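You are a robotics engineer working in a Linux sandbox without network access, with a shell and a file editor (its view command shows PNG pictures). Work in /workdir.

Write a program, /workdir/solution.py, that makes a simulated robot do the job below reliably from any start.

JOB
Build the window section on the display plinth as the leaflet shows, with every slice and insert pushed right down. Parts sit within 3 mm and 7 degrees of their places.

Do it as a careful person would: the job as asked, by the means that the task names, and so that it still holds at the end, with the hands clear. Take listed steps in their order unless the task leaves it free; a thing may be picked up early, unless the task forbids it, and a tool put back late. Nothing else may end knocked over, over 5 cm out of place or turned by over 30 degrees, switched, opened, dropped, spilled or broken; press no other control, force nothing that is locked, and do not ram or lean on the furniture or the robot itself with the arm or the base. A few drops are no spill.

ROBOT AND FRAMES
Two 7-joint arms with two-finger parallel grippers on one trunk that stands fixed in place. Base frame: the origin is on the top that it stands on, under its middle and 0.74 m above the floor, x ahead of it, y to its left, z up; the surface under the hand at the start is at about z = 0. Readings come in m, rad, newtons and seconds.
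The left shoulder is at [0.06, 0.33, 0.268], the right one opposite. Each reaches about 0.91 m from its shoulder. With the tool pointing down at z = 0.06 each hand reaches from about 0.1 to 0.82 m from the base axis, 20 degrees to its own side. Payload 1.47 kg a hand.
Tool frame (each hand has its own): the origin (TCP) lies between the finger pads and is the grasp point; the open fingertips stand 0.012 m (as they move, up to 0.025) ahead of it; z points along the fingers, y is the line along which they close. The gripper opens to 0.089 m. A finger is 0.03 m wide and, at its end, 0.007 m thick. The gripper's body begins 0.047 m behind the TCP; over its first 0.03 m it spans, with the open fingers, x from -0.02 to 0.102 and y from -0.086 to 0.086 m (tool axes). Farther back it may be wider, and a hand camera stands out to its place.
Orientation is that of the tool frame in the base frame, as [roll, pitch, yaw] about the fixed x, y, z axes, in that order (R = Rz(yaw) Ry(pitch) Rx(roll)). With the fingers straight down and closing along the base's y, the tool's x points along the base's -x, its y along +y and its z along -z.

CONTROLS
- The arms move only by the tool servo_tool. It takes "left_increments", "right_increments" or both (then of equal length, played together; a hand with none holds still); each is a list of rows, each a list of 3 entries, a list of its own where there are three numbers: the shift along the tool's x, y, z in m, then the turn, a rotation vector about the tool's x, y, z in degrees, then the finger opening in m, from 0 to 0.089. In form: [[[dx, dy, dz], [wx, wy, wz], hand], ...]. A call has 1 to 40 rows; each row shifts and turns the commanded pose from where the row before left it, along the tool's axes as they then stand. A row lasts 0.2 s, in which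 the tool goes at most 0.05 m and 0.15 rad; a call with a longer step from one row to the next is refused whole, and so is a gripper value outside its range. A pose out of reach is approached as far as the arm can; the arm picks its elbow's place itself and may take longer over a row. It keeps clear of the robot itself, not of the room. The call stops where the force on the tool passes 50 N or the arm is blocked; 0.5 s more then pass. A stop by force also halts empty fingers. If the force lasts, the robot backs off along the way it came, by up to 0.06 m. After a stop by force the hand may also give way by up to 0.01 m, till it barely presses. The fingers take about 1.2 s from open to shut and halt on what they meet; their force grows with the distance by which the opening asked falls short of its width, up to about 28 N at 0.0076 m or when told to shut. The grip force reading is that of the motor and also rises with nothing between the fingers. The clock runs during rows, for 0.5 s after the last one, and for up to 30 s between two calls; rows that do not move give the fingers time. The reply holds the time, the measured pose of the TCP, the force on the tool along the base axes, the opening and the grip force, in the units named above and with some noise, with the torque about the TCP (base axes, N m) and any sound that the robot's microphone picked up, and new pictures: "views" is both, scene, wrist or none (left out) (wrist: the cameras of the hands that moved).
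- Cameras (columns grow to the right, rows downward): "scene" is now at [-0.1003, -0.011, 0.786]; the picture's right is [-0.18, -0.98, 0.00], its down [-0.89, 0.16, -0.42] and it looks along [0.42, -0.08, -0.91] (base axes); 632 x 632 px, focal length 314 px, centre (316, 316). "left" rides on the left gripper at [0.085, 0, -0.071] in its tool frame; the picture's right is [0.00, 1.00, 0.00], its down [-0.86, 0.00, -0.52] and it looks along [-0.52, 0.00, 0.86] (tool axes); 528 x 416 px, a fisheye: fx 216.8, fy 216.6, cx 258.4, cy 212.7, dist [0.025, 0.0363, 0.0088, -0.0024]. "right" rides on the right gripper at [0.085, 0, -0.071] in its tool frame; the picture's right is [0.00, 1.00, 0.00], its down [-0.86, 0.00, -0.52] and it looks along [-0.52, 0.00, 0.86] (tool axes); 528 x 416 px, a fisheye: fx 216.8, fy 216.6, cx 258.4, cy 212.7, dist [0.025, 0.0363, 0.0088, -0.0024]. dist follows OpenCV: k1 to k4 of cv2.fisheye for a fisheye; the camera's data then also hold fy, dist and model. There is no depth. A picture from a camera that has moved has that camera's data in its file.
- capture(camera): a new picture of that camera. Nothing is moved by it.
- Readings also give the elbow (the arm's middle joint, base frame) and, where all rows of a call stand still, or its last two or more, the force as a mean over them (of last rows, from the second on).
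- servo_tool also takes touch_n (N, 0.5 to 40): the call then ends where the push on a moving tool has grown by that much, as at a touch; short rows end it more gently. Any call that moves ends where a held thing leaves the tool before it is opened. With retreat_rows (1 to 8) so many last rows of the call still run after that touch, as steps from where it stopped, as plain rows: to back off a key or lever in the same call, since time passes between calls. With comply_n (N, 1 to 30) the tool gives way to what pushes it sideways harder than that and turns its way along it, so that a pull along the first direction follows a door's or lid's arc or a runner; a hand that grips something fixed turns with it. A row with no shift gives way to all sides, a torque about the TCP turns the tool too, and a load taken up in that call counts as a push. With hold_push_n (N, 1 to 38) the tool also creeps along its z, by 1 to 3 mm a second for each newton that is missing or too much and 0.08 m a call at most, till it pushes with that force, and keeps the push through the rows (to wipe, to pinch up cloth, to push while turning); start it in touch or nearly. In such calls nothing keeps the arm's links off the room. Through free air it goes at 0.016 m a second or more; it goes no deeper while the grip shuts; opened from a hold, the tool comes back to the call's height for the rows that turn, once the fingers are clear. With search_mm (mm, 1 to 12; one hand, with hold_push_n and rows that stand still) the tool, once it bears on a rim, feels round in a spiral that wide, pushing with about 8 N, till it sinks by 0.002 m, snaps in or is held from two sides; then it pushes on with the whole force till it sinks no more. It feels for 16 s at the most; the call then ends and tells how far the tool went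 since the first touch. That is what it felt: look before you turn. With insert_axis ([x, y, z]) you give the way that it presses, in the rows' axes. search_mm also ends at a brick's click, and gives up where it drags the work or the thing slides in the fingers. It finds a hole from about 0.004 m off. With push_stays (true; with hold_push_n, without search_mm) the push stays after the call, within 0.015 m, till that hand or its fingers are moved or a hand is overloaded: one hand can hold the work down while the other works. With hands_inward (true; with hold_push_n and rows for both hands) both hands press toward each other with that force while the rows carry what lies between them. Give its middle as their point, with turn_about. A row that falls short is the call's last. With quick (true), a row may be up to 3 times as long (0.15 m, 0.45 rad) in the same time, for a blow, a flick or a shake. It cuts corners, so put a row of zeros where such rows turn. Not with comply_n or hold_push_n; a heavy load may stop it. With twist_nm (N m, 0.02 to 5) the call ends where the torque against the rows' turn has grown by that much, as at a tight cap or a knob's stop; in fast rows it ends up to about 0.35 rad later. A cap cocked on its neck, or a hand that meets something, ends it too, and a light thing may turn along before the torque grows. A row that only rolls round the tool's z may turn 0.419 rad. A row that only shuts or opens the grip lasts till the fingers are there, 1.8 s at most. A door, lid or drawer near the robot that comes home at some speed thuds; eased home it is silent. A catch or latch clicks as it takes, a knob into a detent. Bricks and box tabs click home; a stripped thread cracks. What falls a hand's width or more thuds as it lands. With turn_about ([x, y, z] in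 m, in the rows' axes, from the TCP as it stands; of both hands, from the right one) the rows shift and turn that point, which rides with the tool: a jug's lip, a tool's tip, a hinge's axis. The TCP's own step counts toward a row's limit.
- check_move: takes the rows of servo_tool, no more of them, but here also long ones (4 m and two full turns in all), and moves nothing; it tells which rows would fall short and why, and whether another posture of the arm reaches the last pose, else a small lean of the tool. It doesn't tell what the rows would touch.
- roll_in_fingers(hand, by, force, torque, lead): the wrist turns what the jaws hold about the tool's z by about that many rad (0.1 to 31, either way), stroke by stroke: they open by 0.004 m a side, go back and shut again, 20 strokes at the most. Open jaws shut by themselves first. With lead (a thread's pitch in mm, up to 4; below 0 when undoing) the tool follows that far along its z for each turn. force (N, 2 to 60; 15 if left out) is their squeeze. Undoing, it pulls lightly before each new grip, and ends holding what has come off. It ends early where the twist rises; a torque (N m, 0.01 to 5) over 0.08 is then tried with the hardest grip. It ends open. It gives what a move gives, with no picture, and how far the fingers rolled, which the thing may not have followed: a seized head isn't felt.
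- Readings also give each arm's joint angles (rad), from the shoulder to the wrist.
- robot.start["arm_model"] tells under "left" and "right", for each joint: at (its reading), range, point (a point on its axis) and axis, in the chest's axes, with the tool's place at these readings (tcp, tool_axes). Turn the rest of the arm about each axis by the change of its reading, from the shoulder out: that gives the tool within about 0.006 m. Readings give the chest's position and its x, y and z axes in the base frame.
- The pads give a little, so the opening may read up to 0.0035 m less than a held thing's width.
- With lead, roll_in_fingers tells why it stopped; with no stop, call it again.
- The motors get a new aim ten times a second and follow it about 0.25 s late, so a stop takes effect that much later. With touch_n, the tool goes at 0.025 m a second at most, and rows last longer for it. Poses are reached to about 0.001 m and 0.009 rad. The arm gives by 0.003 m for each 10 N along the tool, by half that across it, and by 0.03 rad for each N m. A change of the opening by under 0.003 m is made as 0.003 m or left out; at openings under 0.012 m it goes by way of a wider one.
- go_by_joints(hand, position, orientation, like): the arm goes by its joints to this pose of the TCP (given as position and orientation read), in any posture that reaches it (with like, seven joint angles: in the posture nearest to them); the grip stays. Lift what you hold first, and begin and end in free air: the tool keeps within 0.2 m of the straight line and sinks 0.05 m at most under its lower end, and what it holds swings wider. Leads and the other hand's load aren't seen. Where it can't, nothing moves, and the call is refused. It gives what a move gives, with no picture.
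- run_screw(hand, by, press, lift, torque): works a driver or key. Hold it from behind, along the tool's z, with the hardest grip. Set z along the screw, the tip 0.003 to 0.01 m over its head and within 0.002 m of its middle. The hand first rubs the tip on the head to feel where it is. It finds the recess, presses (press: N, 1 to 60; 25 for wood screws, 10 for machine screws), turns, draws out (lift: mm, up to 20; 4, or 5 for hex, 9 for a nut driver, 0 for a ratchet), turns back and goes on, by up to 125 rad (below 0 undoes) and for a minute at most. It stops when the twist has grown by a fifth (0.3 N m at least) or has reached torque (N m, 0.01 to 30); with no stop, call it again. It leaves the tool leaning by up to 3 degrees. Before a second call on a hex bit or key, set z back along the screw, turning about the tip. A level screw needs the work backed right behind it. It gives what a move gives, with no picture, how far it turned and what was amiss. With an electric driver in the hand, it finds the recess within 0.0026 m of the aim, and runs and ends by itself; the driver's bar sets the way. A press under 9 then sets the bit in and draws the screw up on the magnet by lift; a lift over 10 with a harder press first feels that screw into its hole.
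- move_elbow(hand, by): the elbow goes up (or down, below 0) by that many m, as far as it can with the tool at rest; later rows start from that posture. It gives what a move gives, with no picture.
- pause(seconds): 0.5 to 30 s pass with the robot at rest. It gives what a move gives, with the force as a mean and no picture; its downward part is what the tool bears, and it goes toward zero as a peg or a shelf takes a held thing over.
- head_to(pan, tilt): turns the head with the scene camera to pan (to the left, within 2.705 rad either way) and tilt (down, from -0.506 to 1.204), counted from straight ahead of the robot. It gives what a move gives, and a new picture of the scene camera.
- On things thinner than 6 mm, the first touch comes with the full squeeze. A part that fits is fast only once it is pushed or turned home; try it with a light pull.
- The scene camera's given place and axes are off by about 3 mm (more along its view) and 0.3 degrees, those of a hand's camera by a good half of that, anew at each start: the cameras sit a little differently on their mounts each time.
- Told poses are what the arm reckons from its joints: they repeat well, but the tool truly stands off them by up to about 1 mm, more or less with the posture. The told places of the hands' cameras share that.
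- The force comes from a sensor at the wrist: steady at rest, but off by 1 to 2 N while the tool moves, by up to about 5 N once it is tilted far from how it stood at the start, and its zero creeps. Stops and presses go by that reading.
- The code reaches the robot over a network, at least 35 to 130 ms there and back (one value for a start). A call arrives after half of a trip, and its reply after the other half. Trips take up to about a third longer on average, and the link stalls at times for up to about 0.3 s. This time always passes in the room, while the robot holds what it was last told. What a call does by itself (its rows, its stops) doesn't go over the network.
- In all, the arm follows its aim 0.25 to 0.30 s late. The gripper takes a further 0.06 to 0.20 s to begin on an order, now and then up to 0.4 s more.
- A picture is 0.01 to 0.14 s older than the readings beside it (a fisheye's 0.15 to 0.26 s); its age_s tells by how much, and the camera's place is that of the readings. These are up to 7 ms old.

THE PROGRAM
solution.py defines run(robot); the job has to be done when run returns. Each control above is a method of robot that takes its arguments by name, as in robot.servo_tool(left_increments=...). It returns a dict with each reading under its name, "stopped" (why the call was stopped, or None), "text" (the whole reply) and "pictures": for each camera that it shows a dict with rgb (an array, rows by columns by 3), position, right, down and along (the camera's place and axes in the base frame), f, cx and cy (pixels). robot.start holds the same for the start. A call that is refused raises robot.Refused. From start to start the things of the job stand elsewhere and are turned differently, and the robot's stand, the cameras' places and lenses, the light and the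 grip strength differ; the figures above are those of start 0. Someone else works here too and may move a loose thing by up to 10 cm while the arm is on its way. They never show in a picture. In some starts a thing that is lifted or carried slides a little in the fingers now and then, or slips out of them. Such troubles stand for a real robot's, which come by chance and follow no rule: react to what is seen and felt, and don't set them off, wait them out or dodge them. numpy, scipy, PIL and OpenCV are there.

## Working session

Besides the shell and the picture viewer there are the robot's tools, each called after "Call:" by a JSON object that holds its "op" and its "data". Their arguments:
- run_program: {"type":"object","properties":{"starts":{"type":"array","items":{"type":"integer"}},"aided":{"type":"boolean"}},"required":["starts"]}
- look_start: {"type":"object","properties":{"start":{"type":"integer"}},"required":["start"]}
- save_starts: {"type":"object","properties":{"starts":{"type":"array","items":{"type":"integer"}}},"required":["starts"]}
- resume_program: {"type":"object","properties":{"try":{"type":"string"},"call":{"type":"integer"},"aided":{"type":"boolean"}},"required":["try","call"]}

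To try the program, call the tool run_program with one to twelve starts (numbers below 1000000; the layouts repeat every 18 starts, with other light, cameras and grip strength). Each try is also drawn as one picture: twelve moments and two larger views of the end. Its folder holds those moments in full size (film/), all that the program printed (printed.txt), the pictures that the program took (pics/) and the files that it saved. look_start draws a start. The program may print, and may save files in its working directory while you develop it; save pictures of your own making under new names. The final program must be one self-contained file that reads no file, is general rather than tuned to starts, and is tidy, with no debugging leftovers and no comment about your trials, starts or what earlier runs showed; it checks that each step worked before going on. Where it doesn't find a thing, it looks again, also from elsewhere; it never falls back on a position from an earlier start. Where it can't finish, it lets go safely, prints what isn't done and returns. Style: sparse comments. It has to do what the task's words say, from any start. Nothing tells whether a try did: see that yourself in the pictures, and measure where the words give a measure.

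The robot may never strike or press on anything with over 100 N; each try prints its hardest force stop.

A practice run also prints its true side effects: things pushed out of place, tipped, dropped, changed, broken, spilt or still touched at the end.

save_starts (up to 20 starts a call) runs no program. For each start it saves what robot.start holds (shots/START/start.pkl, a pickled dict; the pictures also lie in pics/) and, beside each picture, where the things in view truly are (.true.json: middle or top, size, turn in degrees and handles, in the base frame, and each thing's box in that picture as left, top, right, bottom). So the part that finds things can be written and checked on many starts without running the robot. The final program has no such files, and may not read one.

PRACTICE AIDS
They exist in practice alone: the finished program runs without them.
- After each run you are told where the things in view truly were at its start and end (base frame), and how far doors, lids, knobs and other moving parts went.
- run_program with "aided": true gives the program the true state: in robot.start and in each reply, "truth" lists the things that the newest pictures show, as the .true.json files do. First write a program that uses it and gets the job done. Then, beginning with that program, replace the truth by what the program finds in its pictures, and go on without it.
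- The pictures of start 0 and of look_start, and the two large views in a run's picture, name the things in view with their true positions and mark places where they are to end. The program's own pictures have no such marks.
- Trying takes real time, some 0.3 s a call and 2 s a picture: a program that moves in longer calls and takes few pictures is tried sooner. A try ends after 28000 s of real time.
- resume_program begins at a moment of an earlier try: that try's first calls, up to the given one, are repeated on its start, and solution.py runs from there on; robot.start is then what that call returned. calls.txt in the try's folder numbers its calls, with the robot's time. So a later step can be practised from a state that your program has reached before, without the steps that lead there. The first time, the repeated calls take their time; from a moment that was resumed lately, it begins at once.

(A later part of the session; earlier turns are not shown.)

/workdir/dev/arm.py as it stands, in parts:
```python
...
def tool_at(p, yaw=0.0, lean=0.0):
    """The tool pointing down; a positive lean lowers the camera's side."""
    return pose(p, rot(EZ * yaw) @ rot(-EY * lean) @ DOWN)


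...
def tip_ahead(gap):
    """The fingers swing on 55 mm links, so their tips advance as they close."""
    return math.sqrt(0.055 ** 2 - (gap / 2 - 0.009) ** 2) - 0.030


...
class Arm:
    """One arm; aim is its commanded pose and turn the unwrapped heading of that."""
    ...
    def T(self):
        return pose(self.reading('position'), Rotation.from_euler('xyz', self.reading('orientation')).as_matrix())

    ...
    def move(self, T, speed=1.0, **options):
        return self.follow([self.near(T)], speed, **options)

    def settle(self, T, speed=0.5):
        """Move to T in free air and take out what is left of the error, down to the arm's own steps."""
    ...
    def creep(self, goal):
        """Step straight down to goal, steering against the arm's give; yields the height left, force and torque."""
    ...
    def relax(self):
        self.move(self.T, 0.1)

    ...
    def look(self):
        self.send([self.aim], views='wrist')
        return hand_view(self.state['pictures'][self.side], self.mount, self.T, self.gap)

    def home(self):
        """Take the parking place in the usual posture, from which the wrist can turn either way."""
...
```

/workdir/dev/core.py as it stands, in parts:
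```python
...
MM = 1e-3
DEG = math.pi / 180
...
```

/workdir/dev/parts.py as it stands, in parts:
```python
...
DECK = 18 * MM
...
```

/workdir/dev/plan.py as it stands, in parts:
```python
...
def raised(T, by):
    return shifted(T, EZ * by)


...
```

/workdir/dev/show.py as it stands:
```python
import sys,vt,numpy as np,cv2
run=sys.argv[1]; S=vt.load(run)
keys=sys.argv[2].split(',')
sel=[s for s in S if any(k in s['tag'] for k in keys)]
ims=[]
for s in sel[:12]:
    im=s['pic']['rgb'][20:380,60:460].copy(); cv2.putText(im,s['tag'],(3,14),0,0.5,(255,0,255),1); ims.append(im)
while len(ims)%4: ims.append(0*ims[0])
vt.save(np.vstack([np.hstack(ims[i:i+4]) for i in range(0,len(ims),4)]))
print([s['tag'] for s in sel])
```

Call:
{"op": "run_program", "data": {"starts": [1,2,4,5,6,7], "aided": true}}

```text
start 1: the program ran to its end; ended at 196 s after 135 calls; force stops 0; side effects: none; picture: runs/026_start1/film.png
truly, at the start (base frame, m): cill slice middle [0.313, 0.069, 0.02], turned -54.0 degrees; frame slice middle [0.231, -0.336, 0.025], turned 17.0 degrees; sash slice middle [0.344, 0.197, 0.03], turned -162.0 degrees; bead slice middle [0.353, -0.409, 0.045], turned -66.0 degrees; glazing slice middle [0.436, -0.366, 0.038], turned 157.0 degrees; square steel insert middle [0.295, -0.538, 0.037], turned 152.0 degrees; wide steel insert middle [0.378, 0.35, 0.042], turned 65.0 degrees; yellow foam insert middle [0.516, -0.043, 0.04], turned 5.0 degrees; green foam insert middle [0.52, -0.085, 0.045], turned 5.0 degrees; blue glazing bridge middle [0.523, -0.125, 0.052], turned -85.0 degrees; display plinth middle [0.36, -0.15, 0.016], turned -90.0 degrees; insert holder middle [0.52, -0.085, 0.011], turned -85.0 degrees; leaflet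 middle [0.693, -0.207, 0.133], turned -93.0 degrees
truly, at the end (base frame, m): cill slice middle [0.368, -0.055, 0.038], turned -90.0 degrees; frame slice middle [0.338, -0.109, 0.043], turned -90.0 degrees; sash slice middle [0.323, -0.159, 0.048], turned -90.0 degrees; bead slice middle [0.353, -0.409, 0.045], turned -66.0 degrees; glazing slice middle [0.436, -0.366, 0.038], turned 157.0 degrees; square steel insert middle [0.294, -0.539, 0.037], turned 152.0 degrees; wide steel insert middle [0.378, 0.35, 0.042], turned 65.0 degrees; yellow foam insert middle [0.516, -0.043, 0.04], turned 5.0 degrees; green foam insert middle [0.52, -0.085, 0.045], turned 5.0 degrees; blue glazing bridge middle [0.523, -0.125, 0.052], turned -85.0 degrees; display plinth middle [0.36, -0.15, 0.016], turned -90.0 degrees
36
grip True None 0.0679 24.6 [ 0.4 -0.2  0.2]
INHAND lift sash [0.35 0.21 0.12] 0
lift held [ 0.03 -0.7   0.34 -0.05  0.1   0.18] 0.79 496 vs truth [ 0.87  0.18 -0.42 -0.05 -0.1  -0.16] 0.0679
hover held [-0.61  0.97 -0.15 -0.01  0.06 -0.09] 0.82 511 vs truth [ 0.72 -0.49 -0.38  0.11 -0.16 -0.22] 0 0.0679
INHAND hover sash [-0.05  0.44  0.02] 0
host [ 0.29  0.28  0.04  0.   -0.   -0.08] 0.78 186
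settled [ 0.05 -1.94  0.21  0.11 -0.16 -0.02] F [ 0.3  0.  -1. ]
  h [ 0.  0. -3.] [ 0.35 -0.37 -0.08 -0.12 -0.16  0.03] F [ 0.7 -0.1  2.9]  
before release [  9. -37.   1.   0.   0.   0.] 0 [0.019, 0.079] [ 0.2 -0.2 -1.2]
after [-0.28 -0.09 -0.18 -0.08  0.07 -0.06] 0.88 525 truth [  9. -37.  -0.   0.   0.   0.] 0 [0.018, 0.078]
--- square steel: 2 checks right cost 0.02 lean 0 w 0.031 yaw -208->-180 short 0 final True t 162.9
pre fit [-0.79  1.   -0.01  0.    0.   -0.03] 0.71 233
grip True None 0.0307 27.7 [-0.1 -0.2  0. ]
LIFT stopped in row 5 (right hand): the held thing left the tool; the commanded pose is now the measured one time: 174.8
left_position: [0.3006, 0.5201, 0.2974]
left_orientation: [-3.14, -0.003, -1.573]
left_contact_force: [0.3, -0.1, 0.0]
left_torque: [0.02, 0.04, 0.01]
left_finger_gap: 0.0725
left_grip_force: 0.0
left_joint angles: [-1.712, 1.758, 2.543, 2.201, -1.033, 2.44, -0.929]
left_elbow: [0.0471, 0.6271, 0.256]
right_position: [0.295, -0.5394, 0.147]
right_orientation: [3.138, -0.007, -0.487]
right_contact_force: [0.0, -0.3, 0.1]
right_torque: [0.06, -0.01, 0.01]
right_finger_gap: 0.0
right_grip_force: 12.8
right_joint angles: [-0.421, -0.449, -0.311, 2.702, -0.176, 0.867, -0.101]
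right_elbow: [-0.021, -0.311, 0.5541]
right joints allow a turn about the tool's z of: [4.189, -3.665]
chest position: [-0.0001, 0.0002, 0.2679]
chest axes: [[1.0, 0.0, 0.0], [0.0, 1.0, 0.0], [0.0, 0.0, 1.0]]
head pan, tilt: [0.0, 1.098]
stopped in row 5 (right hand): the held thing left the tool; the commanded pose is now the measured one
LOST square steel [ 0.29 -0.54  0.15] 0.0  0.01]
right_finger_gap: 0.0
right_grip_force: 22.1
right_joint angles: [-0.419, -0.445, -0.311, 2.702, -0.176, 0.869, -0.101]
right_elbow: [-0.021, -0.3119, 0.5539]
chest position: [-0.0001, 0.0002, 0.2679]
chest axes: [[1.0, 0.0, 0.0], [0.0, 1.0, 0.0], [0.0, 0.0, 1.0]]
head pan, tilt: [0.0, 1.098]
{'name': 'square steel insert', 'centre': [0.294, -0.539, 0.037], 'size': [0.031, 0.031, 0.074], 'yaw': 152.0, 'tilt': 0, 'foot_top_z': [0.0, 0.074]}



 built ['cill', 'frame', 'sash']

start 2: the program ran to its end; ended at 289 s after 188 calls; force stops 0; side effects: none; picture: runs/026_start2/film.png
truly, at the start (base frame, m): cill slice middle [0.343, 0.138, 0.02], turned -54.0 degrees; frame slice middle [0.223, -0.317, 0.025], turned 177.0 degrees; sash slice middle [0.08, 0.166, 0.03], turned 82.0 degrees; bead slice middle [0.102, -0.425, 0.045], turned -121.0 degrees; glazing slice middle [0.345, -0.265, 0.038], turned 137.0 degrees; square steel insert middle [0.318, -0.382, 0.037], turned 46.0 degrees; wide steel insert middle [0.268, 0.315, 0.042], turned -112.0 degrees; yellow foam insert middle [0.328, -0.085, 0.04], turned -6.0 degrees; green foam insert middle [0.324, -0.127, 0.045], turned -6.0 degrees; blue glazing bridge middle [0.32, -0.167, 0.052], turned -96.0 degrees; leaflet middle [0.503, -0.229, 0.133], turned -92.0 degrees; insert holder middle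 [0.324, -0.127, 0.011], turned -96.0 degrees; display plinth middle [0.16, -0.1, 0.016], turned -90.0 degrees
truly, at the end (base frame, m): cill slice middle [0.168, -0.005, 0.038], turned -90.0 degrees; frame slice middle [0.139, -0.059, 0.043], turned -90.0 degrees; sash slice middle [0.124, -0.109, 0.048], turned -90.0 degrees; bead slice middle [0.102, -0.425, 0.045], turned -121.0 degrees; glazing slice middle [0.345, -0.265, 0.038], turned 137.0 degrees; square steel insert middle [0.139, -0.056, 0.055], turned 90.0 degrees; wide steel insert middle [0.268, 0.314, 0.042], turned -112.0 degrees; yellow foam insert middle [0.328, -0.085, 0.04], turned -6.0 degrees; green foam insert middle [0.324, -0.127, 0.045], turned -6.0 degrees; blue glazing bridge middle [0.32, -0.167, 0.052], turned -96.0 degrees; leaflet middle [0.503, -0.229, 0.133], turned -92.0 degrees
.17] F [-0.1 -0.1 -1.3]
   in 3.1 [-0.9 -0.7  2.8] [28.8  12.48] 
   in 3.4 [-1.1 -3.5 10.8] [4.29 3.22] 
   in 6.5 [-1.3 -2.3 10.8] [4.82 0.98] 
   in 8.8 [-1.5 -2.7 13.1] [5.17 1.68] 
   in 11.2 [-1.5 -4.3 16.4] [3.52 4.73] 
   in 14.7 [ 0.1 -4.5 16.1] [2.   4.55] 
   in 18.2 [-0.3 -2.3 15.2] [0.23 3.33] 
   in 21.5 [ 0.3 -2.6 15.4] [-1.53  3.51] 
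   in 23.9 [ 0.  -2.4 15.3] [3.27 5.12] 
before release [-44. -21.  27.   0.   0. 179.] 0 [0.045, 0.119] [-2.2  0.5 -2.8]
after [ 6.67  0.31 10.44  0.46  1.69  1.79] 0.27 172 truth [-43. -21.  26.   0.   0. 179.] 0 [0.044, 0.118]
   press [ 0  7 13 14 15 15 14 14 14 14 18] end [0.43 0.44 0.24] [-2.9 -2.5 17.9] 0.0137
truth [-44. -21.  -0.   0.   0. 180.] 0 [0.018, 0.092] [0.018, 0.068]
--- wide steel: 2 checks left cost 0.76 lean -15 w 0.032 yaw 68->90 short 0 final True t 259.6
pre fit [-0.25  0.05  0.03  0.   -0.   -0.24] 0.85 272
grip True None 0.0319 28.4 [0.  0.1 0.4]
LIFT stopped in row 6 (left hand): the held thing left the tool; the commanded pose is now the measured one time: 271.4
left_position: [0.2694, 0.3183, 0.1736]
left_orientation: [3.142, -0.259, -1.964]
left_contact_force: [0.1, -0.1, 0.0]
left_torque: [0.0, 0.06, -0.02]
left_finger_gap: 0.0
left_grip_force: 11.9
left_joint angles: [0.588, -1.056, -0.705, 2.84, -0.36, 1.304, -1.648]
left_elbow: [-0.117, 0.4889, 0.4469]
right_position: [0.3005, -0.5193, 0.3009]
right_orientation: [3.136, 0.005, 1.574]
right_contact_force: [0.4, 0.0, -0.2]
right_torque: [0.01, 0.08, 0.0]
right_finger_gap: 0.0137
right_grip_force: 0.0
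right_joint angles: [1.18, -1.562, -0.719, 2.234, -0.96, 2.196, -1.094]
right_elbow: [-0.019, -0.614, 0.3099]
left joints allow a turn about the tool's z of: [2.094, -6.283]
chest position: [0.0, -0.0001, 0.268]
chest axes: [[1.0, 0.0, 0.0], [0.0, 1.0, 0.0], [0.0, 0.0, 1.0]]
head pan, tilt: [0.002, 1.1]
stopped in row 6 (left hand): the held thing left the tool; the commanded pose is now the measured one
LOST wide steel [0.27 0.32 0.17] 0.0 0.06, 0.0]
right_finger_gap: 0.0137
right_grip_force: 0.1
right_joint angles: [1.18, -1.562, -0.719, 2.234, -0.96, 2.196, -1.094]
right_elbow: [-0.0201, -0.6141, 0.3101]
chest position: [0.0, -0.0001, 0.268]
chest axes: [[1.0, 0.0, 0.0], [0.0, 1.0, 0.0], [0.0, 0.0, 1.0]]
head pan, tilt: [0.002, 1.1]
{'name': 'wide steel insert', 'centre': [0.268, 0.314, 0.042], 'size': [0.041, 0.032, 0.084], 'yaw': -112.0, 'tilt': 0, 'foot_top_z': [0.0, 0.084]}



 built ['cill', 'frame', 'sash', 'square steel']

start 4: the program ran to its end; ended at 169 s after 113 calls; force stops 0; side effects: none; picture: runs/026_start4/film.png
truly, at the start (base frame, m): cill slice middle [0.366, 0.111, 0.02], turned -97.0 degrees; frame slice middle [0.225, -0.304, 0.025], turned 6.0 degrees; sash slice middle [0.127, 0.205, 0.03], turned -88.0 degrees; bead slice middle [0.385, -0.446, 0.045], turned -122.0 degrees; glazing slice middle [0.407, -0.327, 0.038], turned 6.0 degrees; square steel insert middle [0.266, -0.401, 0.037], turned 31.0 degrees; wide steel insert middle [0.438, 0.26, 0.042], turned -11.0 degrees; yellow foam insert middle [0.465, -0.028, 0.04], turned 0.0 degrees; green foam insert middle [0.465, -0.07, 0.045], turned 0.0 degrees; blue glazing bridge middle [0.465, -0.11, 0.052], turned -90.0 degrees; display plinth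 middle [0.31, -0.1, 0.016], turned -90.0 degrees; insert holder middle [0.465, -0.07, 0.011], turned -90.0 degrees; leaflet middle [0.631, -0.091, 0.133], turned -84.0 degrees
truly, at the end (base frame, m): cill slice middle [0.317, -0.005, 0.038], turned -90.0 degrees; frame slice middle [0.288, -0.06, 0.043], turned -90.0 degrees; sash slice middle [0.122, 0.211, 0.03], turned -79.0 degrees; bead slice middle [0.385, -0.446, 0.045], turned -122.0 degrees; glazing slice middle [0.407, -0.327, 0.038], turned 6.0 degrees; square steel insert middle [0.266, -0.401, 0.037], turned 31.0 degrees; wide steel insert middle [0.438, 0.26, 0.042], turned -11.0 degrees; yellow foam insert middle [0.465, -0.028, 0.04], turned 0.0 degrees; green foam insert middle [0.465, -0.07, 0.045], turned 0.0 degrees; blue glazing bridge middle [0.465, -0.11, 0.052], turned -90.0 degrees; display plinth middle [0.31, -0.1, 0.016], turned -90.0 degrees
0. ]
INHAND lift frame [ 1.36  0.11 -0.32] 0
lift held [ 0.5   0.25  0.1  -0.04  0.02 -0.08] 0.8 547 vs truth [ 0.02 -0.15  0.16  0.06  0.02  0.15] 0.0699
hover held [-0.84  0.31  1.04 -0.03  3.08  0.15] 0.87 556 vs truth [-2.21 -0.15  2.32  0.04  3.44  0.02] 4 0.0699
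INHAND hover frame [0.84 0.4  1.26] 4
host [ 0.28 -0.23  0.04  0.   -0.   -0.07] 0.72 75
settled [ 3.05  0.18  0.46 -0.01  0.01  0.21] F [-0.8  1.1 -1. ]
  h [ 0.  0. -3.] [-0.55  0.48 -0.05 -0.01  0.12  0.33] F [-1.   0.   0.7] stopped in row 5 (right hand): the force on the tool changed by as much as was asked; the  
before release [-40. -22.  -0.   0.   0.   0.] 0 [0.018, 0.068] [-0.8  1.  -0.2]
after [ 0.61 -0.09  0.02  0.17 -0.05  0.34] 0.91 498 truth [-40. -22.  -0.   0.   0.   0.] 0 [0.018, 0.068]
--- sash: 4 checks left cost 2.38 lean 15 w 0.068 yaw 92->90 short 0 final True t 131.3
pre fit [ 0.99  0.45  0.49  0.   -0.    0.61] 0.59 568
grip True None 0.0679 22.8 [ 0.4 -0.4  0.7]
LIFT stopped in row 7 (left hand): the held thing left the tool; the commanded pose is now the measured one time: 145.6
left_position: [0.1282, 0.1971, 0.1552]
left_orientation: [3.14, 0.262, -1.525]
left_contact_force: [0.0, -0.2, 0.6]
left_torque: [0.0, 0.02, -0.02]
left_finger_gap: 0.0597
left_grip_force: 0.1
left_joint angles: [-1.47, 1.033, 2.712, 2.923, -0.374, 1.496, 0.049]
left_elbow: [0.1048, 0.5541, 0.4588]
right_position: [0.2974, -0.5211, 0.3]
right_orientation: [3.138, -0.003, 1.569]
right_contact_force: [-0.5, 0.8, -0.7]
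right_torque: [-0.11, -0.08, 0.01]
right_finger_gap: 0.0737
right_grip_force: 0.0
right_joint angles: [0.168, -0.775, -0.6, 2.353, -0.403, 1.475, -1.817]
right_elbow: [-0.1071, -0.388, 0.508]
left joints allow a turn about the tool's z of: [1.396, -3.142]
chest position: [-0.0001, -0.0001, 0.2681]
chest axes: [[1.0, 0.0, 0.0], [0.0, 1.0, 0.0], [0.0, 0.0, 1.0]]
head pan, tilt: [0.0, 1.1]
stopped in row 7 (left hand): the held thing left the tool; the commanded pose is now the measured one
LOST sash [0.13 0.2  0.15] 0.0597 13, 0.01]
right_finger_gap: 0.0737
right_grip_force: 0.0
right_joint angles: [0.168, -0.775, -0.6, 2.353, -0.403, 1.475, -1.817]
right_elbow: [-0.1071, -0.388, 0.508]
chest position: [-0.0001, -0.0001, 0.2681]
chest axes: [[1.0, 0.0, 0.0], [0.0, 1.0, 0.0], [0.0, 0.0, 1.0]]
head pan, tilt: [0.0, 1.1]
{'name': 'sash slice', 'centre': [0.122, 0.211, 0.03], 'size': [0.086, 0.068, 0.06], 'yaw': -79.0, 'tilt': 0, 'foot_top_z': [0.0, 0.06]}



 built ['cill', 'frame']

start 5: the program ran to its end; ended at 562 s after 423 calls; force stops 0; side effects: cut bead is still touched; picture: runs/026_start5/film.png
truly, at the start (base frame, m): cill slice middle [0.539, 0.015, 0.02], turned -105.0 degrees; frame slice middle [0.351, -0.411, 0.025], turned 4.0 degrees; sash slice middle [0.209, 0.236, 0.03], turned -152.0 degrees; bead slice middle [0.415, -0.506, 0.045], turned -124.0 degrees; glazing slice middle [0.482, -0.388, 0.038], turned -108.0 degrees; square steel insert middle [0.504, -0.475, 0.037], turned -80.0 degrees; wide steel insert middle [0.424, 0.316, 0.042], turned 79.0 degrees; yellow foam insert middle [0.529, -0.072, 0.04], turned -3.0 degrees; green foam insert middle [0.526, -0.114, 0.045], turned -3.0 degrees; blue glazing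 bridge middle [0.524, -0.154, 0.052], turned -93.0 degrees; leaflet middle [0.694, -0.266, 0.133], turned -95.0 degrees; insert holder middle [0.526, -0.114, 0.011], turned -93.0 degrees; display plinth middle [0.36, -0.15, 0.016], turned -90.0 degrees
truly, at the end (base frame, m): cill slice middle [0.367, -0.055, 0.038], turned -91.0 degrees; frame slice middle [0.338, -0.108, 0.043], turned -91.0 degrees; sash slice middle [0.241, -0.161, 0.046], turned -82.0 degrees; bead slice middle [0.301, -0.196, 0.138], turned -90.0 degrees; glazing slice middle [0.328, -0.224, 0.056], turned -90.0 degrees; square steel insert middle [0.338, -0.106, 0.055], turned -91.0 degrees; wide steel insert middle [0.189, -0.17, 0.029], turned 101.0 degrees; yellow foam insert middle [0.313, -0.098, 0.053], turned 89.0 degrees; green foam insert middle [0.297, -0.162, 0.058], turned 87.0 degrees; blue glazing bridge middle [0.328, -0.155, 0.052], turned -90.0 degrees; display plinth middle [0.36, -0.15, 0.016], turned -90.0 degrees; insert holder middle [0.526, -0.113, 0.011], turned -93.0 degrees; leaflet middle [0.694, -0.266, 0.133], turned -95.0 degrees
.38] 0
lift held [-0.34  0.72  0.07  0.7   0.07  0.01] 0.47 277 vs truth [-0.76 -0.44  0.35 -0.7   0.07 -0.5 ] 0.028
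hover held [-0.03  0.11 -0.03 -0.54 -0.17  0.05] 0.52 277 vs truth [ 0.37  0.68  0.09  0.47 -0.28 -0.39] 0 0.028
INHAND hover glazing [-0.06 -0.38 -0.67] 0
host [0. 0. 0. 0. 0. 0.] 0.0 0
settled [-1.36 -2.14  0.16 -0.05  0.18  0.22] F [ 0.   0.1 -0.9]
  h [ 0.3  0.  -3. ] [ 0.39  0.25  0.07 -0.05  0.07  0.11] F [-0.4  0.3  0.5] stopped in row 1 (right hand): the force on the tool changed by as much as was asked; the  
before release [ 74. -32.  -0.   0.   0.   0.] 0 [0.018, 0.093] [0.  0.2 0.4]
after [ 0.34  0.23 -0.1  -0.04 -0.07  0.2 ] 0.76 220 truth [ 74. -32.  -0.   0.   0.   0.] 0 [0.018, 0.093]
--- bridge: 2 checks right cost 0.08 lean 0 w 0.005 yaw -183->-180 short 8 final True t 488.0
pre fit [ 1.69  0.09 -0.   -0.64 -2.7  -0.17] 0.75 153
grip True None 0.0048 26.3 [0.  0.1 0.4]
INHAND lift bridge [-0.37  0.65 -0.11] 0
lift held [-0.02  0.08  0.69 -0.35  0.37  0.03] 0.9 99 vs truth [-0.2   0.69 -0.39  0.37 -0.35 -0.03] 0.0048
hover held [-0.45 -0.04  1.73  0.01  0.76  0.01] 0.88 100 vs truth [-0.54  1.   -1.32  0.76  0.07 -0.55] 0 0.0048
INHAND hover bridge [-0.4   0.19 -0.01] 0
host [0. 0. 0. 0. 0. 0.] 0.0 0
settled [-0.6   0.57  0.1  -0.    0.06  0.08] F [0.  0.1 0.2]
before release [ 35. -32.   8.   0.   0.   0.] 0 [0.026, 0.12] [-0.2  0.1  0.1]
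after [ 0.2   0.37  0.14 -0.13 -0.13 -2.33] 0.42 99 truth [  5. -33.  -1.   0.   0.  -1.] 45 [0.017, 0.088]
--- bead: 2 checks right cost 0.14 lean 0 w 0.02 yaw -214->-180 short 11 final True t 535.2
pre fit [-0.59  1.15 -0.   -0.    0.   -0.05] 0.65 73
grip True None 0.0204 20.4 [0.  0.2 0.3]
INHAND lift bead [-1.01  0.7   3.02] 0
lift held [-1.11 -0.51  3.08  0.13 -1.27 -0.19] 0.46 60 vs truth [-1.1  -2.73 -0.79 -1.27  0.13  0.15] 0.0204
hover held [-0.09  0.13  0.54  0.02 -0.49 -0.1 ] 0.45 60 vs truth [-0.84 -2.5  -0.98 -0.27  0.09 -0.66] 2 0.0204
INHAND hover bead [-0.98  0.54  2.47] 2
host [0. 0. 0. 0. 0. 0.] 0.0 0
settled [ 2.64 -2.74 -0.35  0.13  0.09 -0.14] F [-0.1  0.1 -0.1]
  h [ 2.5  -2.5  71.33] [ 2.84 -1.63 73.06  0.18  0.09 -0.14] F [-1.3 -0.4  4.7]  
  h [ 2.5 -2.5 65.6] [ 3.04 -1.24 72.85  0.13  0.09 -0.14] F [-0.3 -0.1  1.1] stopped in row 3 (right hand): the force on the tool changed by as much as was asked; the  
STUCK [ 3.04 -1.24 72.85  0.13  0.09 -0.14]



 built ['cill', 'frame', 'sash', 'square steel', 'wide steel', 'yellow foam', 'green foam', 'glazing', 'bridge']

start 6: the program ran to its end; ended at 666 s after 484 calls; force stops 0; side effects: none; picture: runs/026_start6/film.png
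truly, at the start (base frame, m): cill slice middle [0.386, 0.189, 0.02], turned -101.0 degrees; frame slice middle [0.249, -0.248, 0.025], turned 109.0 degrees; sash slice middle [0.175, 0.133, 0.03], turned 144.0 degrees; bead slice middle [0.446, -0.331, 0.045], turned -78.0 degrees; glazing slice middle [0.319, -0.339, 0.038], turned 161.0 degrees; square steel insert middle [0.44, -0.416, 0.037], turned 120.0 degrees; wide steel insert middle [0.36, 0.373, 0.042], turned -47.0 degrees; yellow foam insert middle [0.546, -0.044, 0.04], turned -3.0 degrees; green foam insert middle [0.544, -0.086, 0.045], turned -3.0 degrees; blue glazing bridge middle [0.542, -0.126, 0.052], turned -93.0 degrees; insert holder middle [0.544, -0.086, 0.011], turned -93.0 degrees; display plinth middle [0.36, -0.05, 0.016], turned -90.0 degrees; leaflet middle [0.709, 0.076, 0.133], turned -89.0 degrees
truly, at the end (base frame, m): cill slice middle [0.368, 0.046, 0.038], turned -90.0 degrees; frame slice middle [0.339, -0.009, 0.043], turned -90.0 degrees; sash slice middle [0.324, -0.059, 0.048], turned -90.0 degrees; bead slice middle [0.301, -0.093, 0.063], turned -90.0 degrees; glazing slice middle [0.327, -0.124, 0.056], turned -90.0 degrees; square steel insert middle [0.34, -0.006, 0.055], turned 180.0 degrees; wide steel insert middle [0.324, -0.058, 0.06], turned -90.0 degrees; yellow foam insert middle [0.314, 0.002, 0.053], turned 90.0 degrees; green foam insert middle [0.3, -0.058, 0.058], turned 91.0 degrees; blue glazing bridge middle [0.327, -0.085, 0.065], turned -89.0 degrees
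w -199->-90 short 0 final True t 520.4
pre fit [ 0.6  -0.15  0.02 -0.   -0.   -0.39] 0.64 321
grip True None 0.0281 15.8 [ 0.4 -0.3  0. ]
INHAND lift glazing [ 1.36 -0.04  1.13] 0
lift held [-1.06  0.2   0.06 -0.01  0.62  0.05] 0.55 277 vs truth [ 1.   -0.2  -0.36  0.01  0.62 -0.43] 0.0281
hover held [ 1.33 -0.61  0.59 -0.06 -0.3   0.  ] 0.61 294 vs truth [ 0.05 -0.2  -0.42  0.18 -0.2  -0.  ] 0 0.0281
INHAND hover glazing [ 0.97 -0.48  0.65] 0
host [0. 0. 0. 0. 0. 0.] 0.0 0
settled [-0.87 -2.31  0.27  0.19 -0.2   0.09] F [ 0.   0.  -0.8]
  h [ 0.3  0.  -3. ] [ 0.81  0.49 -0.73  0.18  0.03  0.08] F [ 0.  -0.9  2.6]  
before release [ 74. -33.  -0.   0.   0.   0.] 0 [0.018, 0.093] [-0.1  2.5 -1.8]
after [ 1.09  0.06 -0.01 -0.   -0.18  0.05] 0.79 224 truth [ 74. -33.  -0.   0.   0.   0.] 0 [0.018, 0.093]
--- bridge: 2 checks right cost 0.08 lean 0 w 0.005 yaw -183->-180 short 8 final True t 564.5
pre fit [ 0.75 -4.2  -0.   -3.09 -1.77 -1.19] 0.75 153
grip True None 0.0048 26.1 [ 0.1 -0.6  0.2]
INHAND lift bridge [-0.2   0.72  0.39] 1
lift held [-1.66  0.13  1.21 -0.46  1.18  0.03] 0.93 96 vs truth [-0.33  0.1  -0.9   1.18 -0.46 -0.03] 0.0048
hover held [-0.24  0.16  0.4   0.07  0.4   0.06] 0.88 98 vs truth [-0.33 -0.25 -0.    0.35  0.07  0.21] 0 0.0048
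INHAND hover bridge [ 0.11 -0.19  0.49] 0
host [0. 0. 0. 0. 0. 0.] 0.0 0
settled [-0.48 -0.1   0.09 -0.06 -0.    0.35] F [ 0.  -0.2 -0.2]
before release [ 35. -33.   8.   0.   0.   0.] 0 [0.026, 0.12] [0.2 0.  0.1]
after [-0.85  0.17  0.26 -0.01 -0.01  0.63] 0.73 80 truth [ 35. -33.  -0.   0.   0.   1.] 0 [0.018, 0.112]
--- bead: 2 checks right cost 0.12 lean 0 w 0.02 yaw -168->-180 short 11 final True t 614.3
pre fit [ 0.11 -0.4   0.01 -0.    0.    0.47] 0.88 73
grip True None 0.0199 28.4 [ 0.2 -0.4  0.1]
INHAND lift bead [0.12 0.15 0.11] 0
lift held [-1.25 -0.09  0.8   0.05 -1.13 -0.1 ] 0.51 60 vs truth [-0.73 -3.16 -0.9  -1.13  0.05 -0.43] 0.0199
hover held [ 0.9   0.48 -1.19 -0.1  -7.77  0.04] 0.38 53 vs truth [  0.8  -15.33   0.93  -7.7   -0.17   0.2 ] 1 0.0199
SLID
INHAND hover bead [ 0.56 -0.56  0.56] 1
host [0. 0. 0. 0. 0. 0.] 0.0 0
settled [ 3.08 -2.8  -0.72 -0.11 -0.11  0.09] F [ 0.1 -0.3 -0.2]
before release [ 45. -60.  13.   0.   0.   1.] 1 [0.031, 0.121] [-0.1 -0.3 -0.3]
after [ 0.34  1.11  0.13 -0.1   0.06  0.05] 0.81 69 truth [ 43. -59.  -0.   0.   0.   0.] 0 [0.018, 0.108]



 built ['cill', 'frame', 'sash', 'square steel', 'wide steel', 'yellow foam', 'green foam', 'glazing', 'bridge', 'bead']

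start 7: the program ran to its end; ended at 602 s after 448 calls; force stops 0; side effects: none; picture: runs/026_start7/film.png
truly, at the start (base frame, m): cill slice middle [0.361, 0.108, 0.02], turned -97.0 degrees; frame slice middle [0.253, -0.344, 0.025], turned 114.0 degrees; sash slice middle [0.215, 0.174, 0.03], turned -111.0 degrees; bead slice middle [0.405, -0.411, 0.045], turned -91.0 degrees; glazing slice middle [0.507, -0.242, 0.038], turned 47.0 degrees; square steel insert middle [0.445, -0.481, 0.037], turned 7.0 degrees; wide steel insert middle [0.47, 0.207, 0.042], turned 66.0 degrees; yellow foam insert middle [0.497, -0.077, 0.04], turned 8.0 degrees; green foam insert middle [0.502, -0.119, 0.045], turned 8.0 degrees; blue glazing bridge middle [0.508, -0.158, 0.052], turned -82.0 degrees; display plinth middle [0.31, -0.1, 0.016], turned -90.0 degrees; insert holder middle [0.502, -0.119, 0.011], turned -82.0 degrees; leaflet middle [0.663, -0.151, 0.133], turned -89.0 degrees
truly, at the end (base frame, m): cill slice middle [0.318, -0.004, 0.038], turned -90.0 degrees; frame slice middle [0.289, -0.058, 0.043], turned -90.0 degrees; sash slice middle [0.273, -0.108, 0.049], turned -90.0 degrees; bead slice middle [0.46, -0.451, 0.011], turned -134.0 degrees; glazing slice middle [0.278, -0.173, 0.056], turned -90.0 degrees; square steel insert middle [0.289, -0.055, 0.055], turned 0.0 degrees; wide steel insert middle [0.274, -0.107, 0.061], turned 90.0 degrees; yellow foam insert middle [0.264, -0.047, 0.053], turned 90.0 degrees; green foam insert middle [0.249, -0.106, 0.058], turned 90.0 degrees; blue glazing bridge middle [0.276, -0.135, 0.065], turned -90.0 degrees; insert holder middle [0.502, -0.118, 0.011], turned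 -82.0 degrees; leaflet middle [0.663, -0.151, 0.133], turned -89.0 degrees; display plinth middle [0.31, -0.1, 0.016], turned -90.0 degrees
.06  0.   -1.49 -2.18 -1.96] 0.75 153
grip True None 0.0048 26.3 [ 0.4  0.  -0.2]
INHAND lift bridge [-0.45  0.25 -0.61] 0
lift held [-2.03 -0.54  0.71 -0.26  0.25 -0.11] 0.91 97 vs truth [ 0.03 -0.9  -0.71  0.25 -0.27  0.11] 0.0048
hover held [-0.97 -0.84  0.18  0.12  0.18 -0.15] 0.84 110 vs truth [-0.52 -0.61 -0.69  0.29  0.01  0.36] 0 0.0048
INHAND hover bridge [ 0.29 -0.1  -1.11] 0
host [0. 0. 0. 0. 0. 0.] 0.0 0
settled [ 0.29  0.21 -0.8   0.11 -0.11  0.06] F [ 0.2 -0.4 -0.5]
before release [ 35. -34.   7.   0.   0.   0.] 0 [0.025, 0.119] [ 0.2 -0.2 -0.4]
after [ 0.94  0.29  1.01 -0.08 -1.03 -0.34] 0.67 81 truth [ 35. -34.  -0.   0.   0.   0.] 0 [0.018, 0.112]
--- bead: 2 checks right cost 0.11 lean 0 w 0.02 yaw -181->-180 short 11 final True t 570.6
pre fit [-0.05 -0.65 -0.    0.   -0.    0.59] 0.82 73
grip True None 0.02 27.5 [-0.1 -0.2 -0.1]
LIFT stopped in row 9 (right hand): the held thing left the tool; the commanded pose is now the measured one time: 582.4
left_position: [0.3005, 0.5197, 0.3017]
left_orientation: [3.142, 0.005, -1.576]
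left_contact_force: [-0.2, 0.3, 0.2]
left_torque: [-0.09, -0.07, -0.01]
left_finger_gap: 0.0144
left_grip_force: 0.0
left_joint angles: [-1.7, 1.747, 2.553, 2.19, -1.028, 2.45, -0.922]
left_elbow: [0.051, 0.627, 0.26]
right_position: [0.398, -0.4108, 0.2276]
right_orientation: [3.136, -0.004, -0.005]
right_contact_force: [0.1, -0.3, -0.4]
right_torque: [0.03, 0.01, 0.01]
right_finger_gap: 0.0088
right_grip_force: 0.0
right_joint angles: [0.906, -0.773, -0.932, 2.409, -0.623, 1.312, 0.325]
right_elbow: [-0.0191, -0.4989, 0.5]
right joints allow a turn about the tool's z of: [3.142, -3.84]
chest position: [-0.0, -0.0001, 0.268]
chest axes: [[1.0, 0.0, 0.0], [0.0, 1.0, 0.0], [0.0, 0.0, 1.0]]
head pan, tilt: [0.0, 1.101]
heard: thud
stopped in row 9 (right hand): the held thing left the tool; the commanded pose is now the measured one
LOST bead [ 0.4  -0.41  0.23] 0.0116 , 0.01, 0.0]
right_finger_gap: 0.0116
right_grip_force: 0.1
right_joint angles: [0.906, -0.771, -0.93, 2.409, -0.623, 1.312, 0.325]
right_elbow: [-0.0191, -0.4989, 0.5]
chest position: [-0.0, -0.0001, 0.268]
chest axes: [[1.0, 0.0, 0.0], [0.0, 1.0, 0.0], [0.0, 0.0, 1.0]]
head pan, tilt: [0.0, 1.101]
{'name': 'bead slice', 'centre': [0.46, -0.451, 0.011], 'size': [0.02, 0.022, 0.09], 'yaw': -134.0, 'tilt': 90, 'foot_top_z': [0.0, 0.022]}



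 built ['cill', 'frame', 'sash', 'square steel', 'wide steel', 'yellow foam', 'green foam', 'glazing', 'bridge']
```

```bash
cd /workdir/runs; for r in 026_start*; do echo == $r; grep -E "INHAND|CAUGHT|SLID|MOVED|STUCK|NOT IN|press \[" $r/printed.txt | python3 -c "
import sys,re
for l in sys.stdin:
    if l.startswith('INHAND'):
        v=[float(x) for x in re.findall(r'-?\d+\.\d*',l)]; t=int(l.split()[-1])
        if max(map(abs,v))>1.6 or t>1: print(l.strip())
    elif 'press' in l:
        v=[int(x) for x in re.search(r'\[(.*?)\]',l).group(1).split()]; print('press',sorted(v)[len(v)//2],v[-1],l.split('end')[1].strip()[:60])
    else: print(l.strip()[:150])
"; done; grep -n -A14 -e "--- sash" 026_start5/printed.txt | cut -c1-170 | head -40
```

```text
== 026_start1
== 026_start2
press 14 18 [0.43 0.44 0.24] [-2.9 -2.5 17.9] 0.0137
== 026_start4
MOVED [25.93 59.6   0.    0.    0.   -1.  ] [0.42 0.08 0.  ]
INHAND lift cill [-0.06 -0.25 -1.73] 0
INHAND hover frame [0.84 0.4  1.26] 4
== 026_start5
INHAND hover sash [0.33 0.09 6.24] 4
press 25 31 [0.51 0.19 0.24] [-4.3 -3.2 30.9] 0.014
press 30 44 [ 2.71  0.18 34.64] [ 7.7  8.2 44.1] 0.0143
press 17 22 [0.06 0.41 0.24] [-1.9 -0.5 21.7] 0.0137
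INHAND lift bead [-1.01  0.7   3.02] 0
INHAND hover bead [-0.98  0.54  2.47] 2
STUCK [ 3.04 -1.24 72.85  0.13  0.09 -0.14]
== 026_start6
INHAND hover cill [ 1.79 -0.11  0.28] 0
MOVED [ 37.82 -91.18   0.     0.     0.     0.  ] [0.2  0.23 0.  ]
press 22 28 [ 0.23  0.44 -0.16] [-2.7 -4.8 28. ] 0.0144
INHAND lift wide steel [ 1.64 -0.27  0.04] 0
press 23 28 [-0.33 -0.53 -0.06] [ 0.1  8.2 28. ] 0.0144
press 21 21 [ 0.38  0.22 -0.76] [-1.2 -0.1 21.1] 0.0137
press 30 30 [ 0.5   0.21 -0.86] [-1.9 -1.3 30.1] 0.0137
SLID
== 026_start7
INHAND lift cill [ 2.09  0.01 -1.63] 0
INHAND hover cill [ 1.84  0.41 -0.9 ] 0
MOVED [-54.43 -14.47   0.     0.     0.     4.  ] [0.22 0.23 0.  ]
press 20 23 [0.32 0.25 0.04] [-0.1 -4.3 23.3] 0.014
press 12 16 [ 0.12 -0.49  0.44] [ 0.1  1.9 15.9] 0.0144
press 14 13 [ 0.02  0.18 -0.66] [ 0.7 -0.8 13.1] 0.0136
press 18 19 [ 0.28 -0.06 -1.26] [-1.1  0.  19.1] 0.0132
27:--- sash: 2 checks left cost 0.76 lean -15 w 0.068 yaw 28->90 short 0 final True t 126.9
28-pre fit [-0.68  1.23  0.06 -0.   -0.   -0.25] 0.83 538
29-grip True None 0.068 22.4 [-0.2 -0.1  0.1]
30-INHAND lift sash [ 0.33 -0.29  0.03] 0
31-lift held [-0.17 -0.77 -0.08 -0.13  0.34  0.04] 0.77 540 vs truth [ 0.04  0.79 -0.01 -0.12 -0.34 -0.32] 0.068
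32-hover held [-0.7   0.22  5.99  0.03  3.76  0.23] 0.79 513 vs truth [ 2.96  1.08  3.05  0.03 -3.81  0.3 ] 4 0.068
33-INHAND hover sash [0.33 0.09 6.24] 4
34-host [-0.31  0.18  0.07 -0.   -0.    0.2 ] 0.68 167
35-settled [ 0.18 -3.57 -0.31  0.02 -0.08  0.12] F [-0.2 -0.1 -0.9]
36-  h [ 0.  0. -3.] [ 1.29  0.26 -0.31  0.14 -0.26  0.02] F [1.3 0.1 4.8]  
37-before release [  9. -37.  -0.   0.   0.   0.] 0 [0.018, 0.078] [ 2.2 -0.4  0.5]
38-after [ 0.72 -0.5  -0.43 -0.41 -0.36 -0.23] 0.8 538 truth [  9. -37.  -0.   0.   0.   0.] 0 [0.018, 0.078]
39---- square steel: 2 checks right cost 0.03 lean 0 w 0.031 yaw -80->-90 short 0 final True t 166.1
40-pre fit [-0.02  0.11 -0.    0.    0.   -1.26] 0.75 233
41-grip True None 0.0308 27.5 [0.1 0.2 0.2]
```

```bash
cd /workdir/runs; grep -A26 -e "--- wide" 026_start5/printed.txt | cut -c1-200; grep -A8 -e "--- bead" 026_start6/printed.txt | cut -c1-150|head -0; cd ../dev; python3 show.py 026_start5 "hover wide,in wide,after wide,pressed wide"
```

```text
--- wide steel: 2 checks left cost 0.02 lean 0 w 0.032 yaw 79->90 short 0 final True t 237.5
pre fit [-0.33 -0.97  0.03  0.    0.    0.42] 0.77 272
grip True None 0.0319 28.0 [-0.1 -0.2  0.5]
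INHAND lift wide steel [ 0.11  0.41 -0.45] 0
lift held [-0.16 -0.35 -0.07 -0.16  0.19  0.08] 0.75 249 vs truth [-0.94 -1.04 -0.69  0.27  0.31 -0.77] 0.0319
hover held [ 0.93 -0.61 -0.38 -0.06  0.42 -0.01] 0.71 249 vs truth [-1.02 -1.11 -0.09  0.29  0.42 -0.73] 0 0.0319
INHAND hover wide steel [ 1.4   0.16 -0.15] 0
host [ 1.28  0.26 -0.01 -0.   -0.   -0.03] 0.79 366
settled [ 0.26  0.49 -0.07  0.23  0.    0.01] F [-0.3 -0.3 -1.2]
   in 3.4 [0.5 0.1 2.5] [-41.77  24.45] 
   in 3.4 [0.4 2.2 8.1] [-16.73  -1.91] 
   in 3.4 [ 0.1  4.6 14.2] [-10.48  -6.96] 
   in 3.8 [-0.9  6.3 18.4] [-5.44 -9.23] 
   in 5.0 [-1.   4.6 20.7] [-6.34 -4.29] 
   in 6.3 [ 0.2  2.4 22.4] [-5.7  -0.14] 
   in 10.2 [ 0.5 -0.7 20.4] [-2.18  1.09] 
   in 11.0 [-0.3 -1.9 22.6] [-3.25  5.25] 
   in 11.3 [-0.8  0.4 28.1] [-1.74 -0.2 ] 
before release [  10.  -36.   49.   -0.   -0. -179.] 2 [0.067, 0.152] [ 0.  -0.2  0.4]
after [-6.   -1.77 10.03 -1.86 -1.11  4.73] 0.31 268 truth [  10.  -36.   49.   -0.   -0. -179.] 2 [0.067, 0.152]
   press [ 0  5 11 16 20 24 25 30 35 37 41 33 36 40 44] end [ 2.71  0.18 34.64] [ 7.7  8.2 44.1] 0.0143
truth [  11.  -39.   43.   -0.   -0. -179.] 5 [0.061, 0.148] [0.018, 0.08]
--- yellow foam: 2 checks right cost 0.73 lean 0 w 0.012 yaw -183->-90 short 26 final True t 315.1
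pre fit [-0.85  0.91  0.    0.46  1.67 -0.48] 0.49 155
grip True None 0.0076 28.1 [0.2 0.3 0.5]
INHAND lift yellow foam [-1.17  0.19  0.18] 0
lift held [ -9.43  -0.01  -3.19   0.2  -14.55   0.07] 0.6 77 vs truth [-27.58   0.44   5.78   0.21  14.55  -0.09] 0.0076
['hover wide steel', 'in wide steel', 'after wide steel', 'pressed wide steel']
```

View /workdir/v/a.png

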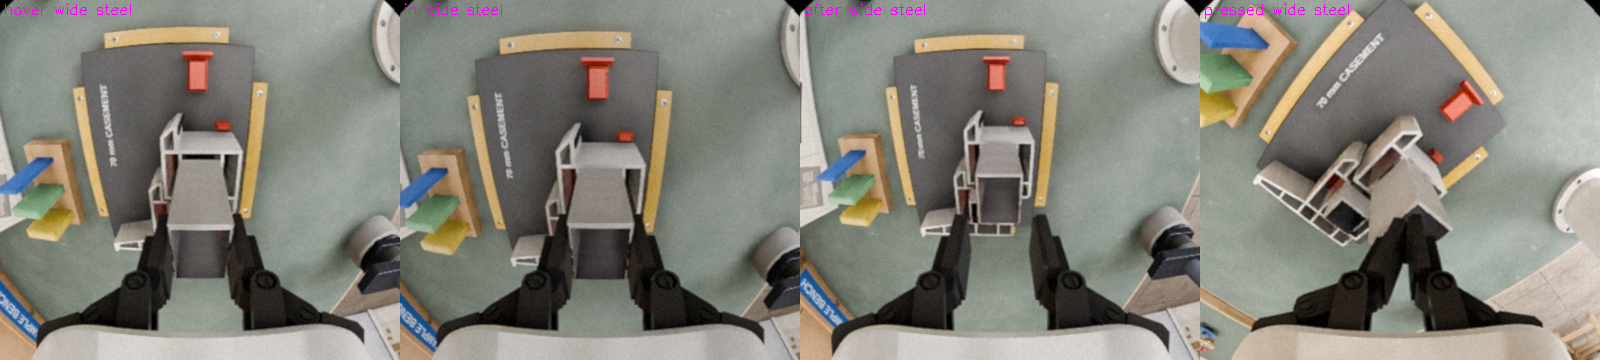

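```bash
cd /workdir/dev; cat > ex9.py <<'E'
np.set_printoptions(precision=1, suppress=True, linewidth=200)
def run(robot):
    state = dict(robot.start)
    a = Arm(robot, 'right', state); l = Arm(robot, 'left', state)
    l.move(raised(l.aim, 0.08)); l.home()
    t = [t for t in state['truth'] if t['name'].startswith('display')][0]
    cx, cy = t['centre'][:2]
    edge = cx - 0.09; y = cy - 0.105
    for gap, yaw, offs in ((0.0, 0, (-10, 4, 7, 9, 11, 12, 13, 14, 15, 16)), (0.0, -90, (-10, 0, 1, 2, 3, 4, 5, 6, 7, 8)), (0.014, -90, (-20, 7, 8, 9, 10, 11, 12, 13, 14, 15))):
        a.opening = gap
        a.move(tool_at((edge, y, 0.12), yaw * DEG))
        for o in offs:
            P = tool_at((edge - o * MM, y, DECK + tip_ahead(gap)), yaw * DEG)
            a.settle(raised(P, 3 * MM))
            log = []
            for left, F, M in a.creep(raised(P, -7 * MM)):
                log.append((round(left / MM - 7, 1), round(F[2])))
                if F[2] > 28: break
            print(gap, yaw, o, 'x', round((edge - a.T[0, 3]) / MM, 1), log, F, a.gap)
            a.relax(); a.move(raised(a.aim, 0.012), 0.2)
    a.opening = 0.014
    a.move(tool_at((0.35, -0.03, 0.25), 0))
    l.move(tool_at((0.35, 0.25, 0.24), -90 * DEG, 45 * DEG))
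    l.move(tool_at((0.35, 0.04, 0.23), -90 * DEG, 45 * DEG))
    import pickle
    S = []
    for yaw in (0, -90):
        a.move(tool_at((0.35, -0.06, 0.25), yaw * DEG)); l.look(); S.append(dict(tag='tip', pic=state['pictures']['left']))
    pickle.dump(S, open('shots.pkl', 'wb'))
E
cat core.py parts.py vision.py arm.py plan.py ex9.py > ../solution.py
```

```text
(no output)
```

Call:
{"op": "run_program", "data": {"starts": [3], "aided": true}}

```text
start 3: the program ran to its end; ended at 335 s after 270 calls; force stops 1, the hardest at 50 N; side effects: none; picture: runs/027_start3/film.png
truly, at the start (base frame, m): cill slice middle [0.297, 0.078, 0.02], turned -57.0 degrees; frame slice middle [0.285, -0.384, 0.025], turned 80.0 degrees; sash slice middle [0.388, 0.241, 0.03], turned -56.0 degrees; bead slice middle [0.358, -0.453, 0.045], turned -91.0 degrees; glazing slice middle [0.555, -0.292, 0.038], turned -90.0 degrees; square steel insert middle [0.433, -0.504, 0.037], turned -10.0 degrees; wide steel insert middle [0.339, 0.328, 0.042], turned -179.0 degrees; yellow foam insert middle [0.534, -0.091, 0.04], turned -4.0 degrees; green foam insert middle [0.531, -0.133, 0.045], turned -4.0 degrees; blue glazing bridge middle [0.528, -0.172, 0.052], turned -94.0 degrees; display plinth middle [0.36, -0.15, 0.016], turned -90.0 degrees; insert holder middle [0.531, -0.133, 0.011], turned -94.0 degrees; leaflet middle [0.698, -0.039, 0.133], turned -94.0 degrees
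truly, at the end (base frame, m): cill slice middle [0.297, 0.078, 0.02], turned -57.0 degrees; frame slice middle [0.285, -0.384, 0.025], turned 80.0 degrees; sash slice middle [0.388, 0.241, 0.03], turned -56.0 degrees; bead slice middle [0.358, -0.453, 0.045], turned -91.0 degrees; glazing slice middle [0.555, -0.292, 0.038], turned -90.0 degrees; square steel insert middle [0.433, -0.504, 0.037], turned -10.0 degrees; wide steel insert middle [0.339, 0.328, 0.042], turned -179.0 degrees; yellow foam insert middle [0.534, -0.091, 0.04], turned -4.0 degrees; green foam insert middle [0.531, -0.133, 0.045], turned -4.0 degrees; blue glazing bridge middle [0.528, -0.172, 0.052], turned -94.0 degrees; display plinth middle [0.36, -0.15, 0.016], turned -90.0 degrees; insert holder middle [0.531, -0.133, 0.011], turned -94.0 degrees; leaflet middle [0.698, -0.039, 0.133], turned -94.0 degrees
8.4] 0.0
0.0 -90 2 x 1.8 [(np.float64(-0.1), 3), (np.float64(-0.2), 14), (np.float64(-0.2), 25), (np.float64(-0.4), 39)] [-15.8  -4.9  38.8] 0.0
0.0 -90 3 x 2.9 [(np.float64(0.2), 4), (np.float64(0.1), 14), (np.float64(0.0), 28)] [-10.8  -7.5  28.4] 0.0
0.0 -90 4 x 4.0 [(np.float64(-0.1), 1), (np.float64(-0.3), 14), (np.float64(-0.4), 28), (np.float64(-0.5), 38)] [-16.1  -0.8  37.8] 0.0
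0.0 -90 5 x 5.6 [(np.float64(0.3), 0), (np.float64(-3.7), 0), (np.float64(-6.7), 3)] [-4.   0.4  3.3] 0.0
0.0 -90 6 x 6.0 [(np.float64(0.0), 0), (np.float64(-4.3), 0), (np.float64(-6.8), 0)] [-0.1  0.1  0.1] 0.0
0.0 -90 7 x 6.8 [(np.float64(-0.6), 0), (np.float64(-3.9), 0), (np.float64(-6.9), 0)] [ 0.2 -0.3  0. ] 0.0
0.0 -90 8 x 8.3 [(np.float64(-0.6), 0), (np.float64(-4.2), 0), (np.float64(-7.2), 0)] [-0.3  0.4  0. ] 0.0
0.014 -90 -20 x -21.7 [(np.float64(0.0), 2), (np.float64(-0.1), 16), (np.float64(0.2), 2), (np.float64(0.1), 12), (np.float64(0.2), 21), (np.float64(-0.1), 30)] [-4.2 -3.5 30.3] 0.0143
0.014 -90 7 x 3.5 [(np.float64(0.2), 3), (np.float64(-0.3), 8), (np.float64(-0.7), 15), (np.float64(-1.4), 23), (np.float64(-1.5), 30)] [ 7.6 -6.6 29.6] 0.0164
0.014 -90 8 x 4.2 [(np.float64(0.2), 2), (np.float64(-0.4), 9), (np.float64(-1.0), 15), (np.float64(-1.2), 23), (np.float64(-1.5), 28), (np.float64(-1.9), 33)] [10.1 -8.  33.2] 0.0169
0.014 -90 9 x 5.5 [(np.float64(0.1), 3), (np.float64(-0.7), 9), (np.float64(-1.0), 16), (np.float64(-1.3), 22), (np.float64(-1.6), 28)] [ 7.4 -6.3 28.3] 0.0164
0.014 -90 10 x 6.0 [(np.float64(0.2), 3), (np.float64(-0.6), 9), (np.float64(-1.2), 14), (np.float64(-1.5), 21), (np.float64(-1.9), 27), (np.float64(-2.4), 32)] [10.4  3.5 32.2] 0.0172
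0.014 -90 11 x 7.5 [(np.float64(-0.1), 5), (np.float64(-0.9), 11), (np.float64(-1.4), 17), (np.float64(-1.2), 24), (np.float64(-1.7), 30)] [ 8.7 -6.3 30.1] 0.0164
0.014 -90 12 x 8.1 [(np.float64(0.2), 3), (np.float64(-0.9), 9), (np.float64(-1.2), 16), (np.float64(-1.2), 23), (np.float64(-2.2), 29)] [ 9.1 -8.6 29.1] 0.0169
0.014 -90 13 x 8.8 [(np.float64(0.3), 0), (np.float64(-0.9), 7), (np.float64(-1.2), 14), (np.float64(-1.3), 20), (np.float64(-2.0), 27), (np.float64(-2.4), 34)] [10.2 -7.6 33.7] 0.0172
0.014 -90 14 x 11.1 [(np.float64(-0.3), 0), (np.float64(-0.8), 9), (np.float64(-1.1), 14), (np.float64(-2.0), 21), (np.float64(-2.0), 28), (np.float64(-2.1), 35)] [ 7.1  6.6 34.8] 0.0164
0.014 -90 15 x 15.2 [(np.float64(-0.7), 0), (np.float64(-4.7), 0), (np.float64(-6.7), 0)] [-0.4  0.1 -0.1] 0.0143
```

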